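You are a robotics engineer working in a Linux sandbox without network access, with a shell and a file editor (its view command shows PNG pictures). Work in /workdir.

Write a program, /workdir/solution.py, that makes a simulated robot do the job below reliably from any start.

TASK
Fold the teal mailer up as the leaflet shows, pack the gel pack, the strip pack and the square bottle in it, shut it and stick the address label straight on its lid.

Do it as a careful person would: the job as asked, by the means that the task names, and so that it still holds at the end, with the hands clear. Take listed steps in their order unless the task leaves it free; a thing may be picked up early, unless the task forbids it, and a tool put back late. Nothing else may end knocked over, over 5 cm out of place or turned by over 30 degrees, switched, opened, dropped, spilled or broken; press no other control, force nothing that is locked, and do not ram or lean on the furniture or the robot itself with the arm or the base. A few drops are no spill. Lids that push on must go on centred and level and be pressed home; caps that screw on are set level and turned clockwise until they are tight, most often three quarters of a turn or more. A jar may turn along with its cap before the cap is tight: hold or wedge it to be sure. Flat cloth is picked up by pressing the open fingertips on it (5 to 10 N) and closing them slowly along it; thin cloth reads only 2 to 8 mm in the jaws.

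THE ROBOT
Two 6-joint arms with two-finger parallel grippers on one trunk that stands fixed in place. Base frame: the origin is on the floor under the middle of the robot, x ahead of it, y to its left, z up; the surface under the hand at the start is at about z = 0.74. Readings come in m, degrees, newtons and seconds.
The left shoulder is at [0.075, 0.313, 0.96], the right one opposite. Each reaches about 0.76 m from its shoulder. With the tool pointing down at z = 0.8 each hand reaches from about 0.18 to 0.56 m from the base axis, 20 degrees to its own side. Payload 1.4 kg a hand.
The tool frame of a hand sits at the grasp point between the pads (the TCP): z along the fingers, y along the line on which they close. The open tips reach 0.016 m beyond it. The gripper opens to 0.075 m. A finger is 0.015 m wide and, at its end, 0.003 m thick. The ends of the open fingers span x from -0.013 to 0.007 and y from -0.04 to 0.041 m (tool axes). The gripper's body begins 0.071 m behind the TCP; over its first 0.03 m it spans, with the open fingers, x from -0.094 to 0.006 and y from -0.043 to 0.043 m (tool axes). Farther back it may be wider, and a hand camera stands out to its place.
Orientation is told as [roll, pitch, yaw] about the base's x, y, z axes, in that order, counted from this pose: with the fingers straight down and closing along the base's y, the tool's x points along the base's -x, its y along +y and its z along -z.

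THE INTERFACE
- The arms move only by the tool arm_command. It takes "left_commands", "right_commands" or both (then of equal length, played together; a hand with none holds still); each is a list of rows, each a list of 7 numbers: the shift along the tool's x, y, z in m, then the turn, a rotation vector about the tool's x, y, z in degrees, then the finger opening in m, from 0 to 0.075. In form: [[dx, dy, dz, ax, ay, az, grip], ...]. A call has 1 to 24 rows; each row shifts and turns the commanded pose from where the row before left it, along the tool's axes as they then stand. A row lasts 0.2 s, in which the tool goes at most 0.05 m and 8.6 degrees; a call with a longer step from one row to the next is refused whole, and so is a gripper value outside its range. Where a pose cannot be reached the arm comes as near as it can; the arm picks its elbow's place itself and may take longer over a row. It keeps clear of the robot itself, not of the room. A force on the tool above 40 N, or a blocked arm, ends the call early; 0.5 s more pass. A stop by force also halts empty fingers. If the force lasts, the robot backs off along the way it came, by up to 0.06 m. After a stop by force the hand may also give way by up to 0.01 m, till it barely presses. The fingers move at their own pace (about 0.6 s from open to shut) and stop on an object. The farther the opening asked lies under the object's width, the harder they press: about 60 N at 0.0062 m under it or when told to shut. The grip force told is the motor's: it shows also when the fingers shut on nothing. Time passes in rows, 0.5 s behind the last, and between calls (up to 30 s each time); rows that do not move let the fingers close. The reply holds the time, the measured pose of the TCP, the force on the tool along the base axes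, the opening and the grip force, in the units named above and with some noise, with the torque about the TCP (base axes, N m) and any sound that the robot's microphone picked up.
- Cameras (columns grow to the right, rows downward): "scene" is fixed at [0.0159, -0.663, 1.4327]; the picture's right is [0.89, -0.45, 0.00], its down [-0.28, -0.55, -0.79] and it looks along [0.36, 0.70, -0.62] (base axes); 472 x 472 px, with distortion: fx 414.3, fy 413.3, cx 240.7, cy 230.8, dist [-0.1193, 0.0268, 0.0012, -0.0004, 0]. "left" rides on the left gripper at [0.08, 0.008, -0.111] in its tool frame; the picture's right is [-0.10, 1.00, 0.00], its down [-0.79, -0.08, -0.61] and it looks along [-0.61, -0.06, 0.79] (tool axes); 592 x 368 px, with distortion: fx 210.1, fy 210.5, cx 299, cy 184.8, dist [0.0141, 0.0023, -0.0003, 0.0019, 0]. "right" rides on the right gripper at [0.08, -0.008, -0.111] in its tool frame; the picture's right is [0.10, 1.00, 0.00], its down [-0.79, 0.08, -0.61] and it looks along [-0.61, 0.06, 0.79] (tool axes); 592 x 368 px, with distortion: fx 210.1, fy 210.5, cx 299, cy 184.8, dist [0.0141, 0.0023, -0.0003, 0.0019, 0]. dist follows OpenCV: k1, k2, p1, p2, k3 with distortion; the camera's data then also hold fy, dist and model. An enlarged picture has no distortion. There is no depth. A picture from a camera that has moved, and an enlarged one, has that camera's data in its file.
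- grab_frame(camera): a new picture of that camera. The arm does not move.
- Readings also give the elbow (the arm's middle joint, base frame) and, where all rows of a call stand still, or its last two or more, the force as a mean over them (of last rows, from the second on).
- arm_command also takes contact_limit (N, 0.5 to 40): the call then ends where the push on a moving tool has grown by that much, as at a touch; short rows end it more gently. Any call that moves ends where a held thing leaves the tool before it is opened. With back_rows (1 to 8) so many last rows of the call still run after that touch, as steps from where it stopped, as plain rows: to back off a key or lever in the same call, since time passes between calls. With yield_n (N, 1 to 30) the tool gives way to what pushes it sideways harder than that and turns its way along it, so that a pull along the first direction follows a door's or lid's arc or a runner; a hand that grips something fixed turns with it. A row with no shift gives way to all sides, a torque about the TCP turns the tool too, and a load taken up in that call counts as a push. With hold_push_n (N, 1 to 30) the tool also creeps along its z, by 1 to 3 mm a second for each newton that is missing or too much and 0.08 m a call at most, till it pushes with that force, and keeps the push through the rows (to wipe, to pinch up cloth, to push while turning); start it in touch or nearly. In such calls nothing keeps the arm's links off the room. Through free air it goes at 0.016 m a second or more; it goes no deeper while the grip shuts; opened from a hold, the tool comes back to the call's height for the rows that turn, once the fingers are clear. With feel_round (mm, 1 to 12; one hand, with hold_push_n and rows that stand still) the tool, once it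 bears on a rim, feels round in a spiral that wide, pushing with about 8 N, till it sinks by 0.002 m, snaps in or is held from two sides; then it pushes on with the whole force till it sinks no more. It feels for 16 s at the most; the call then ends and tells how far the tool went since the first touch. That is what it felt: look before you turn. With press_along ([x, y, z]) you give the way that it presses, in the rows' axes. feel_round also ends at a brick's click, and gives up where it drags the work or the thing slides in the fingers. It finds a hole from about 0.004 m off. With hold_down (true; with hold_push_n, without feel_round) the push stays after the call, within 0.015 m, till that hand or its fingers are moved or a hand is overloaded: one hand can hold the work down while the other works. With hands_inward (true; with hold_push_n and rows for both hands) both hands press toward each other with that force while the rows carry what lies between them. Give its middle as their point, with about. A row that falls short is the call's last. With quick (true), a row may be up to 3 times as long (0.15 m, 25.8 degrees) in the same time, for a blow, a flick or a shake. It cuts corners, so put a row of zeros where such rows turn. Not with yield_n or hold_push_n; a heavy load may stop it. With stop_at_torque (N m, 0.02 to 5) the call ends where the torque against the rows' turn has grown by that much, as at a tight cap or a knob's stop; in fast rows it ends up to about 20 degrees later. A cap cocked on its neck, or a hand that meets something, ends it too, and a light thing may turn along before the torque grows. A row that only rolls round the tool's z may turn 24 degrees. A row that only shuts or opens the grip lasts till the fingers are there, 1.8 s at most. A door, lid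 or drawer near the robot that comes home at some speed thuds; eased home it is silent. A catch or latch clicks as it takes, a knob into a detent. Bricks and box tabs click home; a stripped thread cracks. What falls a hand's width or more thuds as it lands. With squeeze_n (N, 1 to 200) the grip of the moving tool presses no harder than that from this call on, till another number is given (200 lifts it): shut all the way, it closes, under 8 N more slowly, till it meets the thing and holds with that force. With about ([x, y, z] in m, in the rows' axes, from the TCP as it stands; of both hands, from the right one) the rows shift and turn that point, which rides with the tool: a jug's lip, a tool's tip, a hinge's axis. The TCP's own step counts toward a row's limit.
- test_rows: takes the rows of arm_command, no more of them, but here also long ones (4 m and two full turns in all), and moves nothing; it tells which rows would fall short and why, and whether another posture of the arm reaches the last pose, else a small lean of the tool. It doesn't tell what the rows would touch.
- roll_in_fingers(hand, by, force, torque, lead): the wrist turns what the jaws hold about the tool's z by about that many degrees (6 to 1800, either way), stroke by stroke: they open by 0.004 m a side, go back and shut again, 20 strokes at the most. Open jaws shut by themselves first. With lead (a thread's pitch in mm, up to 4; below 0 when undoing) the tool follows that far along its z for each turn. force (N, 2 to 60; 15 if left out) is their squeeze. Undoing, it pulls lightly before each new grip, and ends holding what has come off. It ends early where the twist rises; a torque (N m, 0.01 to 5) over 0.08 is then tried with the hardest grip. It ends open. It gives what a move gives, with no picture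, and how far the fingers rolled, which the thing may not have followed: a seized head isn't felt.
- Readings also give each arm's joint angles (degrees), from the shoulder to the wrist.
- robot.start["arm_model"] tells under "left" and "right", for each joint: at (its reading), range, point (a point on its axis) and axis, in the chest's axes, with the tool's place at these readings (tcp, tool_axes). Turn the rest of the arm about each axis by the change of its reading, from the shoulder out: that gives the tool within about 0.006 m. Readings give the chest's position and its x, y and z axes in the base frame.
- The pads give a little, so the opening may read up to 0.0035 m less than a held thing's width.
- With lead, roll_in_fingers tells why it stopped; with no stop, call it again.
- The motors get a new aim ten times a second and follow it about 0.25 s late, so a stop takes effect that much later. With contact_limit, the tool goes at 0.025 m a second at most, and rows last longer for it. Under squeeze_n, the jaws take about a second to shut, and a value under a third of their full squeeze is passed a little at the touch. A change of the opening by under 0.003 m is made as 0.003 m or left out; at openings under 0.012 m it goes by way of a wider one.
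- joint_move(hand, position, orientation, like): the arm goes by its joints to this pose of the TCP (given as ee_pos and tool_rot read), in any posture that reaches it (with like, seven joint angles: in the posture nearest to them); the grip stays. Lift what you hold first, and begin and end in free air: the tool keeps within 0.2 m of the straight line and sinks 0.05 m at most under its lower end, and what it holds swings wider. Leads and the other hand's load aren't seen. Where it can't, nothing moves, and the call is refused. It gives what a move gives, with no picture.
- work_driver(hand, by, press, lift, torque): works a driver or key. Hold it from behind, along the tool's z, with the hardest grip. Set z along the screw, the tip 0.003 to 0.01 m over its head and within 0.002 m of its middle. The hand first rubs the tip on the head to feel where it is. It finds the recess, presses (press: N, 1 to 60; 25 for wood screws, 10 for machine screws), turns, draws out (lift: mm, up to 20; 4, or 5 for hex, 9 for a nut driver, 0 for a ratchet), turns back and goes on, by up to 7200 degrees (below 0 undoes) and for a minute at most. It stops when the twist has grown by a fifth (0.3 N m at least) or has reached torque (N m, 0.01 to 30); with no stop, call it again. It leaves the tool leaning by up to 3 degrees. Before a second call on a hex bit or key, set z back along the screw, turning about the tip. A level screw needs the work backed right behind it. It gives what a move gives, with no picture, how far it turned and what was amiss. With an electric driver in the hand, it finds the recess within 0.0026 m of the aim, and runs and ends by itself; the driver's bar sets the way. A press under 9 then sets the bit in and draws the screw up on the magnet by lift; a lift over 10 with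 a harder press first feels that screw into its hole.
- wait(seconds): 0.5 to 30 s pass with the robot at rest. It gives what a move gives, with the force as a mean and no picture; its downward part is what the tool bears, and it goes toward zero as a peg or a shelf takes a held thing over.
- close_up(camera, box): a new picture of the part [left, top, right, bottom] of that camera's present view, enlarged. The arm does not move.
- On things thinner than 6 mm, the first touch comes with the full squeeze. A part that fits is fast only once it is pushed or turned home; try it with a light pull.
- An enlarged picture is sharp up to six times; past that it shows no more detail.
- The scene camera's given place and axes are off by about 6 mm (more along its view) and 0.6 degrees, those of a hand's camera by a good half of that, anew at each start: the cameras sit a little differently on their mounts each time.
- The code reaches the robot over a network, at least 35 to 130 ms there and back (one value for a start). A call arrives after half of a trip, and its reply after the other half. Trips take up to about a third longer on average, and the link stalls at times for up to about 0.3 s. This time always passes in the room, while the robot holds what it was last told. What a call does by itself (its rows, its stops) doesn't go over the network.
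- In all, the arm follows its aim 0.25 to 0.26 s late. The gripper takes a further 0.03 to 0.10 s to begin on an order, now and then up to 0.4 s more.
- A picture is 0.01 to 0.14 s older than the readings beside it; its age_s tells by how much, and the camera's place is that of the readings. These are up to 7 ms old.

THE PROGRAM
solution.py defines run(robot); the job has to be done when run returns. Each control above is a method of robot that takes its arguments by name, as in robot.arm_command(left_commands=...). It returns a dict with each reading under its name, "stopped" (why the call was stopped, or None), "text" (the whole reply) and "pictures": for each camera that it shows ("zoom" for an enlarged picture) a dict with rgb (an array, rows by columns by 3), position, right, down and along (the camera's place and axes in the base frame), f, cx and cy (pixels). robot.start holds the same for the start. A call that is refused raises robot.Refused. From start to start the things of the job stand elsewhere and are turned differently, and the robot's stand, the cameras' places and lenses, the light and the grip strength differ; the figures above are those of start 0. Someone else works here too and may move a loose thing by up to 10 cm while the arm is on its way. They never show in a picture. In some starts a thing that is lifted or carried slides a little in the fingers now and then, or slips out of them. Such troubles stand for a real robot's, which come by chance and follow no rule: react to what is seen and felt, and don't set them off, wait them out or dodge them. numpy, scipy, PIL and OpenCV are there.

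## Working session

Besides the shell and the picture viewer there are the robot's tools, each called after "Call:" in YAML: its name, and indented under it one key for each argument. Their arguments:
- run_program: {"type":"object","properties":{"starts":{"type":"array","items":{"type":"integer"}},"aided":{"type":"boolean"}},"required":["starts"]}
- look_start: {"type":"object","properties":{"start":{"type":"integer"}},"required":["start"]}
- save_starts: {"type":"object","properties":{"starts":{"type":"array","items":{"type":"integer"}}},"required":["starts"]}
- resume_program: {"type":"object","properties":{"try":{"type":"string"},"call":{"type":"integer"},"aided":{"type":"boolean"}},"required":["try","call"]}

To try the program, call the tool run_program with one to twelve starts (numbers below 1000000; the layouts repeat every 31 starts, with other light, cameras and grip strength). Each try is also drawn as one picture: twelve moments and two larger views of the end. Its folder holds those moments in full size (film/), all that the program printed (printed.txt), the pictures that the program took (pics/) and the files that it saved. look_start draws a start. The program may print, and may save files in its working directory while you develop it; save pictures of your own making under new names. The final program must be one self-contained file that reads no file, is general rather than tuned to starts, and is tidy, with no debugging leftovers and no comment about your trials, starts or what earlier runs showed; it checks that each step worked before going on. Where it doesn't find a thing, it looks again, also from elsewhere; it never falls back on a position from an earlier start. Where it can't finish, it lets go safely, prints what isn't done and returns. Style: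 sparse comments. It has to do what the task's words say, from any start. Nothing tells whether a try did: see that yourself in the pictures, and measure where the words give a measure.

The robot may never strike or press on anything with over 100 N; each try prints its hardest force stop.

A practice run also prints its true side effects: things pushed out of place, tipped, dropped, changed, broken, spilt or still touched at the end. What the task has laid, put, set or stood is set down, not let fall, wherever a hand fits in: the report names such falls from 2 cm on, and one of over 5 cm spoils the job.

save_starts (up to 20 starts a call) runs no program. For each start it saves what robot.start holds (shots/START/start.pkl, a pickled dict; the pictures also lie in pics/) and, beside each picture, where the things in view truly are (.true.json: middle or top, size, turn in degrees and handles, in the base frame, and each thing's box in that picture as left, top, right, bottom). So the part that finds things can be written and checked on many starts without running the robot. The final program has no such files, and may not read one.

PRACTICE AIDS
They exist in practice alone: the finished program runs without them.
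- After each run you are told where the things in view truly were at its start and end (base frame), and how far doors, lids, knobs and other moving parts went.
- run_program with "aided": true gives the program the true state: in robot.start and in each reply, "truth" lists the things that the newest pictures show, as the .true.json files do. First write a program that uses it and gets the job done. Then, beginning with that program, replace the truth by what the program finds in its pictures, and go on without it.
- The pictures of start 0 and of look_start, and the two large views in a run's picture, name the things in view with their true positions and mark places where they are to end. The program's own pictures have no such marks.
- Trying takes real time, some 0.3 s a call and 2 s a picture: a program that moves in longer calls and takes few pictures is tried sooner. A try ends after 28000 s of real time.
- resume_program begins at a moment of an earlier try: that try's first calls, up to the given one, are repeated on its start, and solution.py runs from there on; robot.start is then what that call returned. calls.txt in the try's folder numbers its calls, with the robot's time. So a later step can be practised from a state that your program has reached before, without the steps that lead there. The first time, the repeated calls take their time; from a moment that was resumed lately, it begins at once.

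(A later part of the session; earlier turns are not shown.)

```bash
cd /workdir; ls runs | tail -15; wc -l src/*.py; for s in 17 21 22 26; do echo "=== $s"; tail -25 runs/094_start$s/log.txt | cut -c1-220; done
```

```text
091_start8
092_start18
093_start18
094_start13
094_start15
094_start16
094_start17
094_start18
094_start19
094_start21
094_start22
094_start24
094_start25
094_start26
094_start28
    93 src/a_geom.py
   221 src/b_arm.py
    75 src/c_model.py
   122 src/c_room.py
   299 src/d_sight.py
   142 src/d_things.py
   222 src/e_job.py
   588 src/f_fold.py
   178 src/g_lid.py
   245 src/h_pack.py
   342 src/j_label.py
  2527 total
=== 17
[508] picked square bottle 29.7 l at [-215.9  372.    17. ] goal [-216.2  372.6   17.1] F [-0.1 -0.2 -0.3] w 29.7
[511] look 0.95 [0. 0.] err [10.6 -0.5  0. ] 0.1 feR=90(+1) oR=90(+1) tR=80(+2) front=89(+0) feL=90(+0) iR=100(-1) iL=98(-0) tL=81(+1) beR=90(+0) oL=90(+0) back=90(-1) beL=90(+0)
[514]    ! arm_command  ["left hand out of reach, approached as far as the arm can: row 6 (row 6: the arm would meet the robot's body; short by 0.008 m and 0.0 degrees)"]
[516] look 0.97 [0. 0.] err [10.7 -0.4  0. ] 0.1 feR=90(+1) oR=90(+1) tR=80(+2) front=89(-0) feL=90(+0) iR=100(-1) iL=98(-0) tL=81(+1) beR=90(+0) oL=90(+0) back=90(-1) beL=90(+0)
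[517] in hand [76.8  0.   0. ] [-0. 12. -0.]
[518]    ! arm_command  ['left hand out of reach, approached as far as the arm can: row 5 (row 5: joint 6 at its end (1 is at the shoulder); short by 0.028 m and 0.0 degrees)']
[518] Traceback (most recent call last):
  File "solution.py", line 2517, in work
    step()
    ~~~~^^
  File "solution.py", line 2182, in fill
    self.pack(name)
    ~~~~~~~~~^^^^^^
  File "solution.py", line 2165, in pack
    self.go(arm, *[shifted(T, Z * 15) for T in way[::-1]])
    ~~~~~~~^^^^^^^^^^^^^^^^^^^^^^^^^^^^^^^^^^^^^^^^^^^^^^^
  File "solution.py", line 1001, in go
    return self.body.move({arm: list(path)}, **options)
           ~~~~~~~~~~~~~~^^^^^^^^^^^^^^^^^^^^^^^^^^^^^^
  File "solution.py", line 298, in move
    raise Failure(f'the {arm.name} hand cannot reach far enough')
<run_path>.Failure: the left hand cannot reach far enough

[523] down square bottle l at [-215.4  371.3   19.3] goal [-216.2  372.5   17. ] F [ 1.6  1.2 -4.8] w 29.7
[531] real 1647.96 cpu 57.78
=== 21
[471] picked square bottle 29.7 l at [-330.5  414.5   16.7] goal [-330.5  413.1   17. ] F [ 0.1  0.2 -0.3] w 29.7
[474] look 0.96 [0. 0.] err [14.3 -0.3  0. ] -1.7 iL=97(+1) tL=82(-0) feL=90(+0) oL=90(+0) feR=90(+0) beL=90(+0) front=90(+0) oR=90(+1) tR=81(+1) iR=98(-0) beR=90(+0) back=90(-1)
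[477]    ! arm_command  ["left hand out of reach, approached as far as the arm can: row 9 (row 9: the arm would meet the robot's body; short by 0.005 m and 0.0 degrees)"]
[480] look 0.97 [0. 0.] err [14.3 -0.4  0. ] -1.7 iL=97(+1) tL=82(-0) feL=90(+0) oL=90(+0) feR=90(+0) beL=90(+0) front=90(+0) oR=90(+1) tR=81(+1) iR=98(-0) beR=90(+0) back=90(-1)
[481] in hand [72.8  0.   0. ] [-0. 16. -0.]
[482]    ! arm_command  ["left hand out of reach, approached as far as the arm can: row 5 (row 5: the arm would meet the robot's body; short by 0.032 m and 0.0 degrees)"]
[482] Traceback (most recent call last):
  File "solution.py", line 2517, in work
    step()
    ~~~~^^
  File "solution.py", line 2182, in fill
    self.pack(name)
    ~~~~~~~~~^^^^^^
  File "solution.py", line 2165, in pack
    self.go(arm, *[shifted(T, Z * 15) for T in way[::-1]])
    ~~~~~~~^^^^^^^^^^^^^^^^^^^^^^^^^^^^^^^^^^^^^^^^^^^^^^^
  File "solution.py", line 1001, in go
    return self.body.move({arm: list(path)}, **options)
           ~~~~~~~~~~~~~~^^^^^^^^^^^^^^^^^^^^^^^^^^^^^^
  File "solution.py", line 298, in move
    raise Failure(f'the {arm.name} hand cannot reach far enough')
<run_path>.Failure: the left hand cannot reach far enough

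[486] down square bottle l at [-331.   410.4   16.4] goal [-330.5  413.1   17. ] F [ 0.6  2.4 -5. ] w 29.7
[494] real 1652.36 cpu 46.58
=== 22
[415] picked square bottle 29.7 l at [-320.8  272.2   16.6] goal [-320.5  270.8   17. ] F [ 1.1  0.8 -2.1] w 29.7
[418] look 0.71 [0. 0.] err [-5.8  8.1 -0. ] 1.1 front=89(+1) feR=90(+0) feL=90(+0) oR=90(+1) oL=90(+0) tR=80(+2) tL=81(+1) iR=99(-1) iL=98(-0) beL=90(+0) back=90(+1) beR=90(+0)
[421]    ! arm_command  ["left hand out of reach, approached as far as the arm can: row 8 (row 8: the arm would meet the robot's body; short by 0.006 m and 0.0 degrees)"]
[424] look 0.72 [0. 0.] err [-5.8  8.3 -0. ] 1.1 front=89(+0) feR=90(+0) feL=90(+0) oR=90(+1) oL=90(+0) tR=80(+2) tL=81(+1) iR=99(-1) iL=98(-0) beL=90(+0) back=90(+1) beR=90(+0)
[425] in hand [-64.   0.   0.] [  0.  -15.2   0. ]
[426]    ! arm_command  ["left hand out of reach, approached as far as the arm can: row 5 (row 5: the arm would meet the robot's body; short by 0.03 m and 0.0 degrees)"]
[426] Traceback (most recent call last):
  File "solution.py", line 2517, in work
    step()
    ~~~~^^
  File "solution.py", line 2182, in fill
    self.pack(name)
    ~~~~~~~~~^^^^^^
  File "solution.py", line 2165, in pack
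    self.go(arm, *[shifted(T, Z * 15) for T in way[::-1]])
    ~~~~~~~^^^^^^^^^^^^^^^^^^^^^^^^^^^^^^^^^^^^^^^^^^^^^^^
  File "solution.py", line 1001, in go
    return self.body.move({arm: list(path)}, **options)
           ~~~~~~~~~~~~~~^^^^^^^^^^^^^^^^^^^^^^^^^^^^^^
  File "solution.py", line 298, in move
    raise Failure(f'the {arm.name} hand cannot reach far enough')
<run_path>.Failure: the left hand cannot reach far enough

[431] down square bottle l at [-321.4  267.2   16.4] goal [-320.4  270.8   17. ] F [ 1.1  0.8 -3. ] w 29.7
[439] real 1459.01 cpu 34.52
=== 26
[390] packed gel[-18.  -2.  11.]0 str[-326.  377.    8.]-38 squ[-342.  234.   15.]-8
[391] plan packing [ 0. -4.] [ 12.  48. 160.  13.  10.  50.] 0.0 
[393] find strip pack 0.97 at [496.  496.4   0. ] off [-5.   6.4] 0.0
[396] picked strip pack 35.3 l at [-333.9  377.5    5.5] goal [-333.3  376.4    6. ] F [-0.2  0.3 -1.1] w 35.3
[399] look 0.86 [0. 0.] err [-2.  -0.6  0. ] 0.1 feR=90(+0) front=89(+0) oR=90(+1) tR=82(+0) iR=97(+1) beR=90(+0) back=90(-1) feL=90(+0) oL=90(+1) tL=82(+0) beL=90(+0) iL=97(+1)
[404] look 0.93 [0. 0.] err [-1.9 -0.5  0. ] 0.1 feR=90(+0) front=89(+0) oR=90(+1) tR=82(+0) iR=97(+1) beR=90(+0) back=90(-1) feL=90(+0) oL=90(+1) tL=82(+0) beL=90(+0) iL=97(+1)
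[405] in hand [0. 0. 0.] [ 0. -3.  0.]
[407] down strip pack l at [-24.7  -4.6  25.6] goal [-24.4  -5.   26. ] F [-0.2  0.1 -3.3] w 35.0
[410] packed gel[-18.  -2.  11.]0 str[-19.  -4.  28.]0 squ[-342.  234.   15.]-8
[411] plan packing [ 0. 37.] [ -6.  49. 145.   9.   5.  50.] 5.14 0l.reach[  4.  37.  94.  68.  33. 122.]=-6 1l.reach[ 10.  39. 105.  50.  35. 114.]=1 2l.reach[ 10.  34. 103.  57.  35. 114.]=1
[411] Traceback (most recent call last):
  File "solution.py", line 2517, in work
    step()
    ~~~~^^
  File "solution.py", line 2182, in fill
    self.pack(name)
    ~~~~~~~~~^^^^^^
  File "solution.py", line 2147, in pack
    flip, lean = self.plan(packing, (usual,), (6,), ((0,), (180,)))
                 ~~~~~~~~~^^^^^^^^^^^^^^^^^^^^^^^^^^^^^^^^^^^^^^^^^
  File "solution.py", line 1078, in plan
    raise NoRoom('the hands have no room')
<run_path>.NoRoom: the hands have no room

[417] real 1395.72 cpu 35.82
```

```bash
cd /workdir; cat src/h_pack.py
```

```text
# ---------------------------------------------------------------- the things to pack

# Where each lies in the mailer, how the hand leans as it sets it down, and how far before that place it comes down.
SLOTS = {GEL: (flat(-21, -5, 0, 3), -4, 0), STRIPS: (flat(-24, -5, 0, 20), -4, 0), BOTTLE: (flat(50, 12, 90, 3), 43, 10)}
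CLEAR_FROM = 335


def grasp(name, place, flip, lean):
    """The fingertips across a thing that lies at this place."""
    height = SIZES[name][2]
    tip = max(6, height - 13)
    return place @ hand((cos(flip) * (height - tip) / 2 * np.tan(np.radians(lean)), 0, tip), flip, lean)


class Packer(Closer):
    carried = None

    def pick_aims(self, name, place, *stance):
        T, wide = grasp(name, place, *stance), min(75, SIZES[name][1] + 30)
        return [Aim(in_reach(self.left, backed(T, 75)), wide), Aim(T, wide, touch=(name,)),
                Aim(shifted(T, Z * 38), SIZES[name][1], touch=(name,))]

    def holds(self, name):
        return -3.5 < self.left.width - SIZES[name][1] < 3

    def glance(self, arm):
        shot = self.sight.shoot(arm.name)
        self.finder.sort_pixels(shot)
        return shot

    def seek(self, arm, name):
        self.park(arm)
        shots = self.overview([arm])
        for shot in shots:
            self.finder.sort_pixels(shot)
        keep_shots(self, 'lost', shots)
        if not self.find(name, shots):
            raise Failure(f'the {name} is not to be seen')

    def spot(self, name):
        """Looks again from where the left hand is; tells whether the thing still lies where it was."""
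        arm, old = self.left, self.places[name]
        if not self.find(name, [self.glance(arm)], old):
            self.seek(arm, name)
            return False
        change = inv(old) @ self.places[name]
        if abs(bearing(change[:, 0])) > 90:
            self.note_thing(name, self.places[name] @ flat(0, 0, 180, 0))
        return np.linalg.norm(change[:2, 3]) < 20 and abs(wrap(bearing(change[:, 0]), 180)) < 15

    def pick(self, name, flip, lean):
        arm = self.left
        views = [backed(grasp(name, self.places[name], flip, less), 75) for less in np.linspace(min(lean, 5), lean, 8)]
        view = next((T for T in views if arm.room(T) > 6), in_reach(arm, views[-1]))
        self.travel(arm, Aim(view, min(75, SIZES[name][1] + 30)), rest=1)
        if not self.spot(name):
            return False
        above, there, lifted = self.pick_aims(name, self.places[name], flip, lean)
        if min(arm.room(there.T), arm.room(lifted.T)) < 3:
            return False
        self.go(arm, above, Aim(backed(there.T, 35), there.grip))
        self.go(arm, there, speed=90, rest=1)
        self.go(arm, Aim(there.T, 0), rest=8, squeeze_n=10)
        if arm.width > SIZES[name][1] + 1:
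            self.go(arm, Aim(there.T, 0), rest=5)
        log('picked', name, arm.width, state(self, arm))
        self.in_hand = inv(arm.at) @ self.places[name]
        if self.holds(name):
            self.go(arm, Aim(lifted.T, 0), speed=80)
        if not self.holds(name):
            self.go(arm, Aim(arm.goal, there.grip), above, squeeze_n=200)
            return False
        del self.things[name]
        self.carried = name, flip, lean
        return True

    def put_down(self, name, place, T, play, *way):
        """Lowers the held thing till it rests, lets go and draws back; tells whether all of that went as it should."""
        arm = self.left
        self.go(arm, *(way or [shifted(T, Z * 10)]), speed=70, rest=1)
        kept = self.holds(name)
        self.go(arm, Aim(T, 0, -Z * 1.5), speed=25, rest=1)
        log('down', name, state(self, arm))
        self.go(arm, Aim(T, SIZES[name][1] + play), rest=3, squeeze_n=200)
        self.carried = None
        self.go(arm, backed(T, 30), in_reach(arm, backed(T, 85)), speed=90)
        self.note_thing(name, place)
        return kept

    def put_back(self, name, *stance):
        """Returns the thing to where it was taken; False if it has left the fingers."""
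        arm, (above, there, lifted) = self.left, self.pick_aims(name, self.places[name], *stance)
        if not self.holds(name):
            self.carried = None
            self.go(arm, Aim(arm.goal, above.grip), squeeze_n=200)
            return False
        self.travel(arm, Aim(lifted.T, 0))
        return self.put_down(name, self.places[name], there.T, 25)

    def handy(self, name, place):
        """Whether a thing that lies here can be taken as it must be held for packing."""
        def free(aim):
            return self.left.room(aim.T) > 5 and Posture(1, aim.T, aim.grip).trunk_gap() > 12

        return (np.hypot(*place[:2, 3] - (60, 300)) < 510
                and any(all(map(free, self.pick_aims(name, place, flip, SLOTS[name][1]))) for flip in (0, 180)))

    def free_spots(self, name):
        """Places beside the work, the nearest first."""
        others = cKDTree(np.vstack([points for other, points in self.things.items() if other != name])[:, :2])
        spots, start = [], self.places[name]
        for x, y, yaw in block(np.arange(max(self.edge + 45, 290), 540, 15), np.arange(380, 520, 15), range(0, 360, 30)):
            spot = flat(x, y, yaw)
            corners = apply(spot, corners_of(name))
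            if corners[:, 1].min() > CLEAR_FROM + 15 and corners[:, 0].min() > self.edge + 15 and np.hypot(x - 60, y - 300) < 490:
                gap = others.query(solid(spot, SIZES[name], 25)[:, :2])[0].min()
                spots.append((np.linalg.norm((spot - start)[:2, 3]) / 5 + abs(wrap(yaw - bearing(start[:, 0]))) / 4
                              + 10 * max(0, 45 - gap) - y / 4, x, y, yaw))
        spots = (flat(*spot[1:]) for spot in sorted(spots))
        return list(itertools.islice((spot for spot in spots if self.handy(name, spot)), 31))

    def pull_near(self, name):
        """Hooks the shut fingertips behind a thing that lies too far out to be grasped, and draws it nearer."""
        arm = self.left

        def pulling(side, yaw, lean, beyond):
            place = self.places[name]
            out = unit((place[:3, 3] - (60, 300, 0)) * (1, 1, 0))
            across = place[:3, 1] * np.sign(place[:3, 1] @ out)
            T = hand(place[:3, 3] + across * (SIZES[name][1] / 2 + beyond) + Z * 7, bearing(out) + side * yaw, lean, bearing(out))
            drawn = shifted(T, -unit(across + out) * (beyond + 60))
            over = shifted(T, Z * (SIZES[name][2] + 8) - out * 10)
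            return [{arm: aim} for aim in (Aim(in_reach(arm, backed(over, 50)), 0), Aim(over, 0), Aim(T, 0),
                                           Aim(drawn, 0, touch=(name,)), Aim(shifted(drawn, Z * 55 + out * 5), 0, touch=(name,)))]

        stance = self.plan(pulling, (40, 42, 32), (50, 20, 22), SIGNS[1])
        self.travel(arm, pulling(*stance)[0][arm], rest=1)
        if self.spot(name):
            self.go(arm, *[scene[arm] for scene in pulling(*stance)[1:]], speed=70, rest=1)
            self.go(arm, in_reach(arm, backed(arm.goal, 50)), rest=1)
            self.note_thing(name, shifted(self.places[name], unit((vec(60, 300, TABLE) - self.places[name][:3, 3])) * 55))
            self.spot(name)

    def set_aside(self, name, clear_from=CLEAR_FROM):
        """Moves a thing that lies in the way of the folding, or too far out for packing, to a place beside the work."""
        arm = self.left
        for _ in range(9):
            if self.things[name][:, 1].min() > clear_from and self.handy(name, self.places[name]):
                return
            spots, start = self.free_spots(name), self.places[name]
            farther = shifted(start, 15 * unit(start[:3, 3] - (60, 300, TABLE)))

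            def moving(k, flip, lean):
                return [{arm: aim} for place in (farther, start, spots[k]) for aim in self.pick_aims(name, place, flip, lean)]

            try:
                k, *stance = self.plan(moving, (10,), (32,), [(k, flip) for k in (0, 3, 10, 30) for flip in (0, 180)], 4)
            except NoRoom:
                self.pull_near(name)
                continue
            if self.pick(name, *stance):
                _, there, lifted = self.pick_aims(name, spots[k], *stance)
                self.go(arm, *joint_line(arm, arm.goal, lifted.T), speed=120)
                if not self.put_down(name, spots[k], there.T, 25):
                    self.spot(name)
        raise Failure(f'the {name} cannot be moved aside')

    def make_room(self):
        for name in sorted(SLOTS, key=lambda name: np.hypot(*self.places[name][:2, 3] - (60, 400))):
            self.set_aside(name)
        self.park(self.left)

    def slot_aims(self, name, lean, slid=0, **changes):
        place, (slot, _, ahead) = changes.get('place', self.sight.place), SLOTS[name]
        T, width = grasp(name, place @ slot @ pose(-X * slid), 0, lean), SIZES[name][1]
        over, changes = shifted(T, Z * 70 - place[:3, 1] * ahead), {**changes, 'back': 89, 'lid': 0}
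        return [Aim(over, width, folds=changes), Aim(T, width, folds=changes, touch=[*SLOTS, *NAMES])]

    def slid_in_hand(self, name, flip):
        """How far the held thing lies off its place between the fingers, along its length."""
        expected = self.left.at @ self.in_hand
        shot = self.glance(self.left)
        keep_shots(self, 'over', [shot])
        seen = self.finder.refine(name, [shot], expected, (0, 4), 'not card or blue' if name == STRIPS else 'not card')
        log('in hand', (inv(expected) @ seen)[:3, 3], rotvec(inv(expected) @ seen))
        return (inv(expected) @ seen)[0, 3] * cos(flip)

    def lies_inside(self, name):
        """Whether a thing that has left the fingers shows inside the mailer."""
        inside = (abs(apply(inv(self.sight.place), GRID)[..., :2]) < (70, 35)).all(2)
        score, place = self.finder.search(name, [self.glance(self.left)], inside, {})
        if score > 0.45:
            self.note_thing(name, place)
        return score > 0.45

    def pack(self, name):
        arm, (slot, usual, _) = self.left, SLOTS[name]

        def packing(flip, lean):
            aims = self.pick_aims(name, self.places[name], flip, lean) + self.slot_aims(name, lean)
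            return [{arm: aim} for aim in aims]

        for _ in range(5):
            self.set_aside(name, -np.inf)
            flip, lean = self.plan(packing, (usual,), (6,), ((0,), (180,)))
            if not self.pick(name, flip, lean):
                continue
            self.look(self.right, moved=6)
            over = self.slot_aims(name, lean)[0].T
            way = [pose(apply(self.sight.place, (x, y, over[2, 3] - TABLE)), over)
                   for x, y in ((-265, 50), (-190, -28), (slot[0, 3], -28))]
            self.go(arm, *joint_line(arm, arm.goal, in_reach(arm, shifted(arm.goal, Z * 35))), speed=120)
            self.travel(arm, Aim(way[0], 0), *way[1:], over, speed=120, rest=1)
            self.look(self.right, moved=8)
            slid = self.slid_in_hand(name, flip) if self.holds(name) else np.inf
            done = abs(slid) < 20
            if done:
                over, T = (aim.T for aim in self.slot_aims(name, lean, slid - np.clip(slid, -2, 2)))
                done = self.put_down(name, self.sight.place @ slot, T, 6.5, over, shifted(over, -Z * 62), shifted(T, Z * 4))
                keep_shots(self, 'inside', [self.glance(arm)])
                log('packed', in_box())
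            done = done or not self.holds(name) and self.lies_inside(name)
            self.go(arm, *[shifted(T, Z * 15) for T in way[::-1]])
            if done:
                return
            if not self.put_back(name, flip, lean):
                self.spot(name)
        raise Failure(f'the {name} cannot be packed')

    def fill(self):
        def filling(*there):
            away = Aim(self.rest_pose(self.right), 0)
            scenes = [{self.left: self.slot_aims(name, lean, place=flat(*there))[1], self.right: away}
                      for name, (_, lean, _) in SLOTS.items()]
            return scenes + [{self.right: self.holding(flat(*there))}]

        self.set_tray(flat(*self.plan(filling, (max(self.edge + 50, 385), 10, -50), (30, 60, 15))))
        save(self, 'tray')
        for name in SLOTS:
            self.pack(name)
        self.park(self.left)
        for name in SLOTS:
            del self.things[name]
```

```bash
cd /workdir; cat src/b_arm.py; cat src/e_job.py
```

```text
# ---------------------------------------------------------------- arms

WRIST = vec(-44.0, 0, -166.3)
TIP = vec(0, 0, 16.0)
UPPER, FORE, FORE_RISE, DROP = 264.0, np.hypot(245, 60), bearing((245, 60)), 74.0
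LOW = vec(-140, -88, 20, -88, -88, -118)
HIGH = vec(140, 118, 175, 88, 88, 118)
STIFFNESS = vec(80, 80, 80, 10, 11, 10) * np.radians(1000)
FRICTION = vec(0.24, 0.54, 0.45, 0.31, 0.37, 0.33)
SIDE = {'left': 1, 'right': -1}


def forward(side, q):
    """Pose of the fingertips for joint angles q."""
    pitch, rise = q[1] + q[2] + q[3] - 180, 90 + FORE_RISE - q[1] - q[2]
    r = 20 + UPPER * sin(q[1]) + FORE * cos(rise) - DROP * sin(pitch)
    z = 960 + UPPER * cos(q[1]) + FORE * sin(rise) - DROP * cos(pitch)
    R = turn(Z * q[0]) @ turn(Y * pitch) @ turn(X * q[4]) @ turn(Z * q[5]) @ DOWN
    return pose(vec(60 + r * cos(q[0]), 300 * side + r * sin(q[0]), z) + R @ (TIP - WRIST), R)


def inverse(side, T):
    """Joint angles for a fingertip pose, and the room left to the nearest limit."""
    w = apply(T, WRIST - TIP) - (60, 300 * side, 960)
    swing = bearing(w)
    R = turn(-Z * swing) @ T[:3, :3] @ DOWN
    pitch = bearing((R[2, 2], R[0, 2]))
    lean = -np.degrees(np.arcsin(np.clip(R[1, 2], -1, 1)))
    r, z = np.hypot(w[0], w[1]) - 20 + DROP * sin(pitch), w[2] + DROP * cos(pitch)
    d = np.hypot(r, z)
    up = bearing((r, z)) + np.degrees(np.arccos(min(1, (UPPER ** 2 + d * d - FORE ** 2) / (2 * UPPER * d))))
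    rise = bearing((r - UPPER * cos(up), z - UPPER * sin(up)))
    q = vec(swing, 90 - up, FORE_RISE + up - rise, pitch + 90 - FORE_RISE + rise, lean, bearing((R[1, 1], R[1, 0])))
    return q, min((q - LOW).min(), (HIGH - q).min()) + min(0, UPPER + FORE - d)


def levers(side, q):
    """The torque on each joint for a unit push of the fingertips along x, y and z."""
    return np.array([forward(side, q + d)[:3, 3] - forward(side, q)[:3, 3] for d in np.eye(6) / 100]) * np.degrees(100)


def axes(side, q):
    return np.array([rotvec(forward(side, q + d) @ inv(forward(side, q))) for d in np.eye(6) / 100]) * 100


def bent(side, T, push):
    """The pose to command so that the fingertips push like this at T."""
    q = inverse(side, T)[0]
    return forward(side, q + levers(side, q) @ push / STIFFNESS)


class Aim:
    """A waypoint: the fingertips' pose, opening and push, the folds that have changed by then, and what may be touched."""

    def __init__(self, T, grip=None, push=(0, 0, 0), folds=None, touch=(), twist=(0, 0, 0)):
        self.T, self.grip, self.folds, self.touch, self.holds_on = T, grip, folds or {}, touch, False
        self.push, self.twist = np.array(push, float), np.array(twist, float)


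class Arm:
    """One arm. Its poses are those of the point between the fingertips."""

    def __init__(self, name, reading):
        self.name, self.side = name, SIDE[name]
        self.bias, self.slack, self.strayed = np.zeros(6), np.zeros(6), False
        self.note(reading)
        self.grip = min(75.0, self.width)
        self.restart(self.read)

    def note(self, reading):
        R = Rotation.from_euler('xyz', reading[self.name + '_tool_rot'], degrees=True).as_matrix() @ DOWN
        self.read = pose(np.array(reading[self.name + '_ee_pos']) * 1000, R) @ pose(TIP)
        self.width = reading[self.name + '_grip_width'] * 1000

    def restart(self, T):
        self.sent, self.wanted, self.push, self.twist = T, T, np.zeros(3), np.zeros(3)

    def to_true(self, T, bias=None):
        q = inverse(self.side, T)[0]
        return forward(self.side, q + (self.bias if bias is None else bias)) @ inv(forward(self.side, q)) @ T

    def to_read(self, T):
        return self.to_true(T, -self.bias)

    def room(self, T):
        return inverse(self.side, self.to_read(T))[1]

    @property
    def at(self):
        return self.to_true(self.read)

    @property
    def goal(self):
        return self.to_true(self.wanted)

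    @property
    def lag(self):
        return np.linalg.norm((self.wanted - self.read)[:3, 3])

    @property
    def force(self):
        """The push of the fingertips, from how far the soft joints have given."""
        q = inverse(self.side, self.read)[0]
        given = inverse(self.side, self.sent)[0] - q
        A = levers(self.side, q) / (STIFFNESS * FRICTION)[:, None]
        return np.linalg.lstsq(A, given / FRICTION, rcond=None)[0]

    def stiffness(self, along):
        return 1 / (np.square(levers(self.side, inverse(self.side, self.read)[0]) @ along) / STIFFNESS).sum() / np.radians(1)

    def push_for(self, shift):
        """How much more push it takes to make up for this shift of the fingertips."""
        J = levers(self.side, inverse(self.side, self.read)[0])
        return np.linalg.solve(J.T @ (J / STIFFNESS[:, None]) * np.radians(1), shift)

    def commands(self, stations):
        """Poses to command so that the joints, with their give and friction, pass through these stations."""
        last, out = inverse(self.side, self.read)[0], []
        for T, grip, (push, twist) in stations:
            q, room = inverse(self.side, T)
            if room < -12:
                raise Failure(f'the {self.name} arm cannot reach far enough')
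            self.slack, last = np.clip(self.slack + (q - last) / 0.25, -1, 1), q
            give = levers(self.side, q) @ push / STIFFNESS if push.any() else 0
            give = give + (axes(self.side, q) @ twist / STIFFNESS if twist.any() else 0)
            out.append((forward(self.side, np.clip(q + FRICTION * self.slack + give, LOW, HIGH)), grip))
        return out


def row(A, B, grip):
    step = pose(TIP) @ inv(A) @ B @ pose(-TIP)
    return [*map(float, step[:3, 3] / 1000), *map(float, rotvec(step)), float(np.clip(grip, 0, 75)) / 1000]


def rows_needed(A, B, speed, spin):
    step = row(A, B, 0)
    return max(np.linalg.norm(step[:3]) * 5000 / speed, np.linalg.norm(step[3:6]) * 5 / spin)


class Body:
    """Sends fingertip paths of one or both arms to the robot."""

    def __init__(self, robot):
        self.robot = robot
        self.left, self.right = Arm('left', robot.start), Arm('right', robot.start)
        self.clicks = 0

    def note(self, reply):
        for arm in (self.left, self.right):
            arm.note(reply)
            if reply['stopped']:
                arm.restart(arm.read)
                arm.strayed = True
        self.clicks += ''.join(re.findall('heard:.*', reply['text'])).count('click')
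        return reply

    def move(self, paths, speed=150, spin=32, rest=0, again=2, **options):
        """Plays lists of poses or aims (arm -> list) in step. Where card springs out of the fingers, it goes on."""
        stations = {arm: [(arm.wanted, arm.grip, np.array([arm.push, arm.twist]))] for arm in paths}
        count, leg_of_station, leg_of_row = max(map(len, paths.values())), [], []
        for k in range(count):
            legs, n = {}, 1
            for arm, path in paths.items():
                A, g, f = stations[arm][-1]
                aim = path[min(k, len(path) - 1)]
                aim = aim if isinstance(aim, Aim) else Aim(aim)
                B = arm.to_read(aim.T)
                n = max(n, rows_needed(A, B, speed, spin), np.linalg.norm(aim.push - f[0]) / 3)
                legs[arm] = A, B, g, g if aim.grip is None else aim.grip, f, np.array([aim.push, aim.twist])
            n = int(np.ceil(n - 1e-6))
            leg_of_station += [k] * n
            for arm, (A, B, g, h, f, e) in legs.items():
                stations[arm] += [(blend(A, B, t), g + (h - g) * t, f + (e - f) * t) for t in np.arange(1, n + 1) / n]
        tracks = {arm: [(arm.sent, arm.grip)] + arm.commands(s[1:] + s[-1:] * rest) for arm, s in stations.items()}
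        rows = {arm: [] for arm in paths}
        for i, k in enumerate(leg_of_station + [count - 1] * rest):
            n = int(max(rows_needed(t[i][0], t[i + 1][0], 240, 42) for t in tracks.values())) + 1
            leg_of_row += [k] * n
            for arm, t in tracks.items():
                steps = [blend(t[i][0], t[i + 1][0], j / n) for j in range(n + 1)]
                rows[arm] += [row(A, B, t[i + 1][1]) for A, B in zip(steps, steps[1:])]
        for arm in paths:
            arm.sent, (arm.wanted, arm.grip, (arm.push, arm.twist)) = tracks[arm][-1][0], stations[arm][-1]
        holders = {other: [Aim(other.goal, other.grip, other.push)] for other in (self.left, self.right)
                   if other not in paths and other.push.any()}
        for i in range(0, len(leg_of_row), 24):
            part = {arm.name + '_commands': r[i:i + 24] for arm, r in rows.items()}
            reply = self.note(self.robot.arm_command(**part, **options))
            if reply['stopped']:
                if holders:
                    self.move(holders, again=0)
                slipped = re.findall(r'row (\d+).*left the tool', reply['stopped'])
                if slipped and again:
                    done = min(i + int(slipped[0]), len(leg_of_row)) - 1
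                    for arm in paths:
                        arm.grip = rows[arm][done][6] * 1000
                    remaining = {arm: path[min(leg_of_row[done], len(path) - 1):] for arm, path in paths.items()}
                    return self.move(remaining, speed, spin, rest, again - 1, **options)
                break
            for arm in paths:
                short = re.findall(arm.name + r' hand out of reach.*short by ([\d.]+) m', reply['text'])
                arm.strayed |= bool(short)
                if short and float(short[0]) > 0.025:
                    arm.restart(arm.read)
                    raise Failure(f'the {arm.name} hand cannot reach far enough')
        return reply

    def jump(self, arm, T):
        """A move by the joints, which also renews the commanded pose."""
        goal = arm.to_read(T)
        angles = Rotation.from_matrix(goal[:3, :3] @ DOWN).as_euler('xyz', degrees=True)
        try:
            reply = self.robot.joint_move(hand=arm.name, position=(apply(goal, -TIP) / 1000).tolist(),
                                          orientation=angles.tolist())
        except self.robot.Refused:
            return False
        arm.restart(goal)
        arm.strayed = False
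        return not self.note(reply)['stopped']


# ---------------------------------------------------------------- planning moves

def hand(p, yaw, lean=0.0, toward=None):
    """Fingertips at p, the sloping side of the fingers toward yaw, the tips leaning toward a bearing."""
    toward = yaw if toward is None else toward
    return pose(p, turn(vec(sin(toward), -cos(toward), 0) * lean) @ turn(Z * yaw) @ DOWN)


def sided(s, T):
    """A hand's pose in the mailer's frame, mirrored where s is -1."""
    return np.diag([s, 1, 1, 1]) @ T @ np.diag([1, s, 1, 1])


def backed(T, d):
    return T @ pose((0, 0, -d))


def in_reach(arm, T):
    """The pose, drawn toward the shoulder as far as the arm needs."""
    inward = unit((vec(60, 300 * arm.side, 0) - T[:3, 3]) * (1, 1, 0))
    return next((E for d in range(0, 200, 8) if arm.room(E := shifted(T, inward * d)) > 6), T)


def joint_line(arm, A, B):
    a, b = inverse(arm.side, A)[0], inverse(arm.side, B)[0]
    n = int(max(np.linalg.norm(A[:3, 3] - B[:3, 3]) / 28, abs(a - b).max() / 12)) + 1
    swept = [forward(arm.side, a + t * (b - a)) for t in np.arange(1, n) / n]
    straight = [pose(p, T) for p, T in zip(np.linspace(A[:3, 3], B[:3, 3], n + 1)[1:], swept)]
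    return (straight if all(arm.room(T) > 1 for T in straight) else swept) + [B]


class Mover:
    # The room wanted: to joint limits, the table, the trunk, things from casing and fingers, and the other arm.
    ROOM = vec(6, 12, 20, 12, 5, 20)
    edge = 0.0

    def __init__(self, robot):
        self.robot = robot
        self.body = Body(robot)
        self.left, self.right = self.body.left, self.body.right
        self.sight = Sight(robot, self.body)
        self.finder = Finder(self.sight)
        self.places, self.things, self.cards = {}, {}, {}

    def other(self, arm):
        return self.left if arm is self.right else self.right

    def go(self, arm, *path, **options):
        return self.body.move({arm: list(path)}, **options)

    def rest_pose(self, arm):
        return hand((300, 290 * arm.side, 940), -45 * arm.side, 25)

    def way(self, v, s=1):
        return self.sight.place[:3, :3] @ (vec(*v) * (s, 1, 1))

    def card(self, changes):
        """Points on each panel after these changes to the folds and the place."""
        folds = {**self.sight.folds, **changes}
        place = folds.pop('place', self.sight.place)
        key = tuple(folds.values())
        if key not in self.cards:
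            if len(self.cards) > 300:
                self.cards.clear()
            self.cards[key] = {name: apply(T, POINTS[name]) for name, T in frames(folds).items()}
        return {name: apply(place, points) for name, points in self.cards[key].items()}

    def obstacles(self, changes):
        return {name: p[p[:, 2] > TABLE + 8] for name, p in {**self.card(changes), **self.things}.items()}

    def crowding(self, changes):
        """How far the mailer would fall short of room to the things, the trunk and the table's edge."""
        card = np.vstack(list(self.card(changes).values()))[::3]
        gaps = [cKDTree(points).query(card, distance_upper_bound=60)[0].min() for points in self.things.values()]
        gaps += [card[:, 0].min() - 150, apply(changes['place'], block((-70, 70), (-54, 54), (0,)))[:, 0].min() - self.edge + 15]
        return np.maximum(0, 1 - np.array(gaps) / 25)

    def postures(self, arm, aim=None):
        """Where the arm is and, if it pushes, where it is commanded to be."""
        aim = aim or Aim(arm.goal, arm.grip, arm.push)
        poses = [aim.T] + ([bent(arm.side, aim.T, aim.push)] if np.linalg.norm(aim.push) > 3 else [])
        return [Posture(arm.side, T, aim.grip) for T in poses]

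    def room(self, scenes):
        """The room of each hand in each scene (arm -> aim); an arm that is left out stays where it is."""
        present, found = {arm: self.postures(arm) for arm in (self.left, self.right)}, []
        for scene in scenes:
            placed = {**present, **{arm: self.postures(arm, aim) for arm, aim in scene.items()}}
            apart = min(a.gap(b) for a in placed[self.left] for b in placed[self.right])
            parts = self.obstacles({k: v for aim in scene.values() for k, v in aim.folds.items()})
            for arm, aim in scene.items():
                me = placed[arm][0]
                firm, soft = (np.vstack([NOTHING] + [p for name, p in parts.items() if (name in aim.touch) == touched])
                              for touched in (False, True))
                casing, finger = hand_gaps(aim.T, aim.grip, NOTHING if aim.holds_on else firm)
                casing = min(casing, hand_gaps(aim.T, aim.grip, NOTHING if aim.holds_on else soft)[0])
                found.append((min(arm.room(p.T) for p in placed[arm]), me.table_gap(),
                              min(p.trunk_gap() for p in placed[arm]),
                              min(casing, me.link_gap(firm), me.link_gap(soft)), finger, apart))
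        return np.array(found)

    def wants(self, scenes):
        """How far the scenes fall short of the room wanted."""
        flips = 0
        for arm in (self.left, self.right):
            joints = [inverse(arm.side, scene[arm].T)[0][5] for scene in scenes if arm in scene]
            flips += (abs(np.diff(joints)) > 170).sum()
        moved = [self.crowding(aim.folds) for scene in scenes for aim in scene.values() if 'place' in aim.folds]
        return np.r_[np.ravel(moved), np.maximum(0, 1 - self.room(scenes) / self.ROOM).ravel(), 10.0 * flips]

    def plan(self, make, usual, spread, choices=((),), brush=12):
        """Values near the usual ones, after one of the choices, for which the scenes from make have room."""
        def cost(choice, values):
            return np.square(self.wants(make(*choice, *values))).sum()

        found = []
        for choice in sorted(choices, key=lambda choice: cost(choice, usual)):
            values = search(lambda values: self.wants(make(*choice, *values)), usual, spread)
            found.append((cost(choice, values), (*choice, *values)))
            if found[-1][0] < 0.3:
                break
        best = min(found)[1]
        least = self.room(make(*best)).min(0)
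        log('plan', make.__name__, np.round(best), least.round(), min(found)[0], why(self, make(*best)))
        if (least < (0, -2, -5, -brush, -brush, -8)).any():
            raise NoRoom('the hands have no room')
        return best

    def plan_scenes(self, make, *ranges):
        return make(*self.plan(make, *ranges))

    def route(self, arm, T, grip):
        """A clear way from where the hand is to T."""
        A, best = arm.goal, (np.inf, None)
        for rise, out in [(0, 0)] + [(r, o) for o in (0, 70, 150) for r in (30, 70, 120, 180, 240)]:
            tops = [pose((*E[:2, 3], max(E[2, 3], min(A[2, 3], T[2, 3]) + rise)), E) for E in (A, T)]
            tops = [shifted(E, (-out / 3, out * arm.side, 0)) for E in tops] if rise else []
            stops = [A, *tops, T]
            aims = [Aim(E, grip) for P, Q in zip(stops, stops[1:]) for E in joint_line(arm, P, Q)]
            cost = (rise + out) / 500 + 3 * np.square(self.wants([{arm: aim} for aim in aims])[:-7]).sum()
            if cost < best[0]:
                best = cost, aims
            if best[0] < 0.3 + rise / 500:
                break
        if best[0] > 2:
            log('route', arm.name, best[0], self.room([{arm: aim} for aim in best[1]]).min(0).round(), len(best[1]), why(self, [{arm: aim} for aim in best[1]]))
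        return best[1]

    def travel(self, arm, aim, *then, **options):
        if arm.strayed:
            self.body.jump(arm, arm.at)
        return self.go(arm, *self.route(arm, aim.T, aim.grip), *then, **options)

    def park(self, arm):
        self.travel(arm, Aim(self.rest_pose(arm), arm.grip), speed=200)

    def overview(self, arms):
        """Pictures of the table from above, ending in the rest pose."""
        shots = []
        for x, z, lean in ((300, 1010, 0), (470, 1000, 18), (None, None, None)):
            self.body.move({arm: [Aim(hand((x, 300 * arm.side, z), 0, lean) if x else self.rest_pose(arm), 0)]
                            for arm in arms}, speed=200, rest=1)
            shots += [self.sight.shoot(arm.name) for arm in arms]
        return shots

    def note_thing(self, name, place):
        self.places[name] = place
        if name == LABEL:
            self.things[name] = solid(place @ pose((0, 25, -FEEDER_TOP / 2)), (120, 143, FEEDER_TOP), 15)
        else:
            self.things[name] = solid(place @ pose(Z * SIZES[name][2] / 2), SIZES[name])

    def find(self, name, shots, near=None):
        """Looks for a thing in the pictures: on its side of the table, or at a place and then round about it."""
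        x, y, _ = np.moveaxis(GRID, 2, 0)
        table = (x > self.edge) & (x < 820) & (abs(y) < 600)
        if near is None:
            areas = [((y < -100) if name == LABEL else (y > -50), 0.45)]
        else:
            areas = [(np.hypot(x - near[0, 3], y - near[1, 3]) < reach, least) for reach, least in ((22, 0.7), (150, 0.45))]
        for area, least in areas:
            score, place = self.finder.search(name, shots, table & area, self.places)
            if score > least:
                fitted = self.finder.refine(name, shots, place)
                if np.linalg.norm((fitted - place)[:3, 3]) < 22:
                    self.note_thing(name, fitted)
                    log('find', name, score, off(name, fitted))
                    return True
        log('missed', name, score)
        return False

    def survey(self):
        arms = self.left, self.right
        shots = self.overview(arms) + [self.sight.shoot('scene')]
        log('blank', self.sight.find_blank(shots[-3:]))
        for shot in shots[::-1][:3]:
            log('fit', self.sight.fit([shot], (24, 18, 12, 8, 5, 3, 3)))
        for arm in arms:
            self.calibrate(arm)
        for shot in shots:
            self.finder.sort_pixels(shot)
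        keep_shots(self, 'survey', shots)
        self.edge, self.things['border'] = self.finder.free_table(shots)
        far = self.things['border'][(self.things['border'][:, 0] > self.edge + 300) & (abs(self.things['border'][:, 1]) < 450)]
        self.things['leaflet'] = np.vstack([far + (0.3 * z, 0, z) for z in range(15, 200, 25)])
        log('edge', self.edge, far[:, 0].min(), err(self))
        for name in SIZES:
            if not self.find(name, [shot for shot in shots if shot.camera == ('right' if name == LABEL else 'left')]):
                raise Failure(f'the {name} is not to be seen')

    def calibrate(self, arm):
        centre, s, tips = apply(self.sight.place, (0, 40, 0)), arm.side, False
        ahead = bearing(centre - (60, 300 * s, 0))
        for back, height, yaw, lean, toward in ((60, 110, 0, 25, 0), (30, 70, -60, 25, -40), (10, 60, 0, 15, 0),
                                                (50, 70, 70, 25, 50)):
            p = centre + (-back * cos(ahead), -back * sin(ahead), height)
            self.go(arm, Aim(in_reach(arm, hand(p, ahead + s * yaw, lean, ahead + s * toward)), 0 if tips else 75), rest=1)
            tips = tips or self.sight.see_fingertips(arm)
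            log('calib', tips, self.sight.fit([self.sight.shoot(arm.name)], (14, 10, 6, 4, 3)))
        self.go(arm, Aim(self.rest_pose(arm), 0))
```

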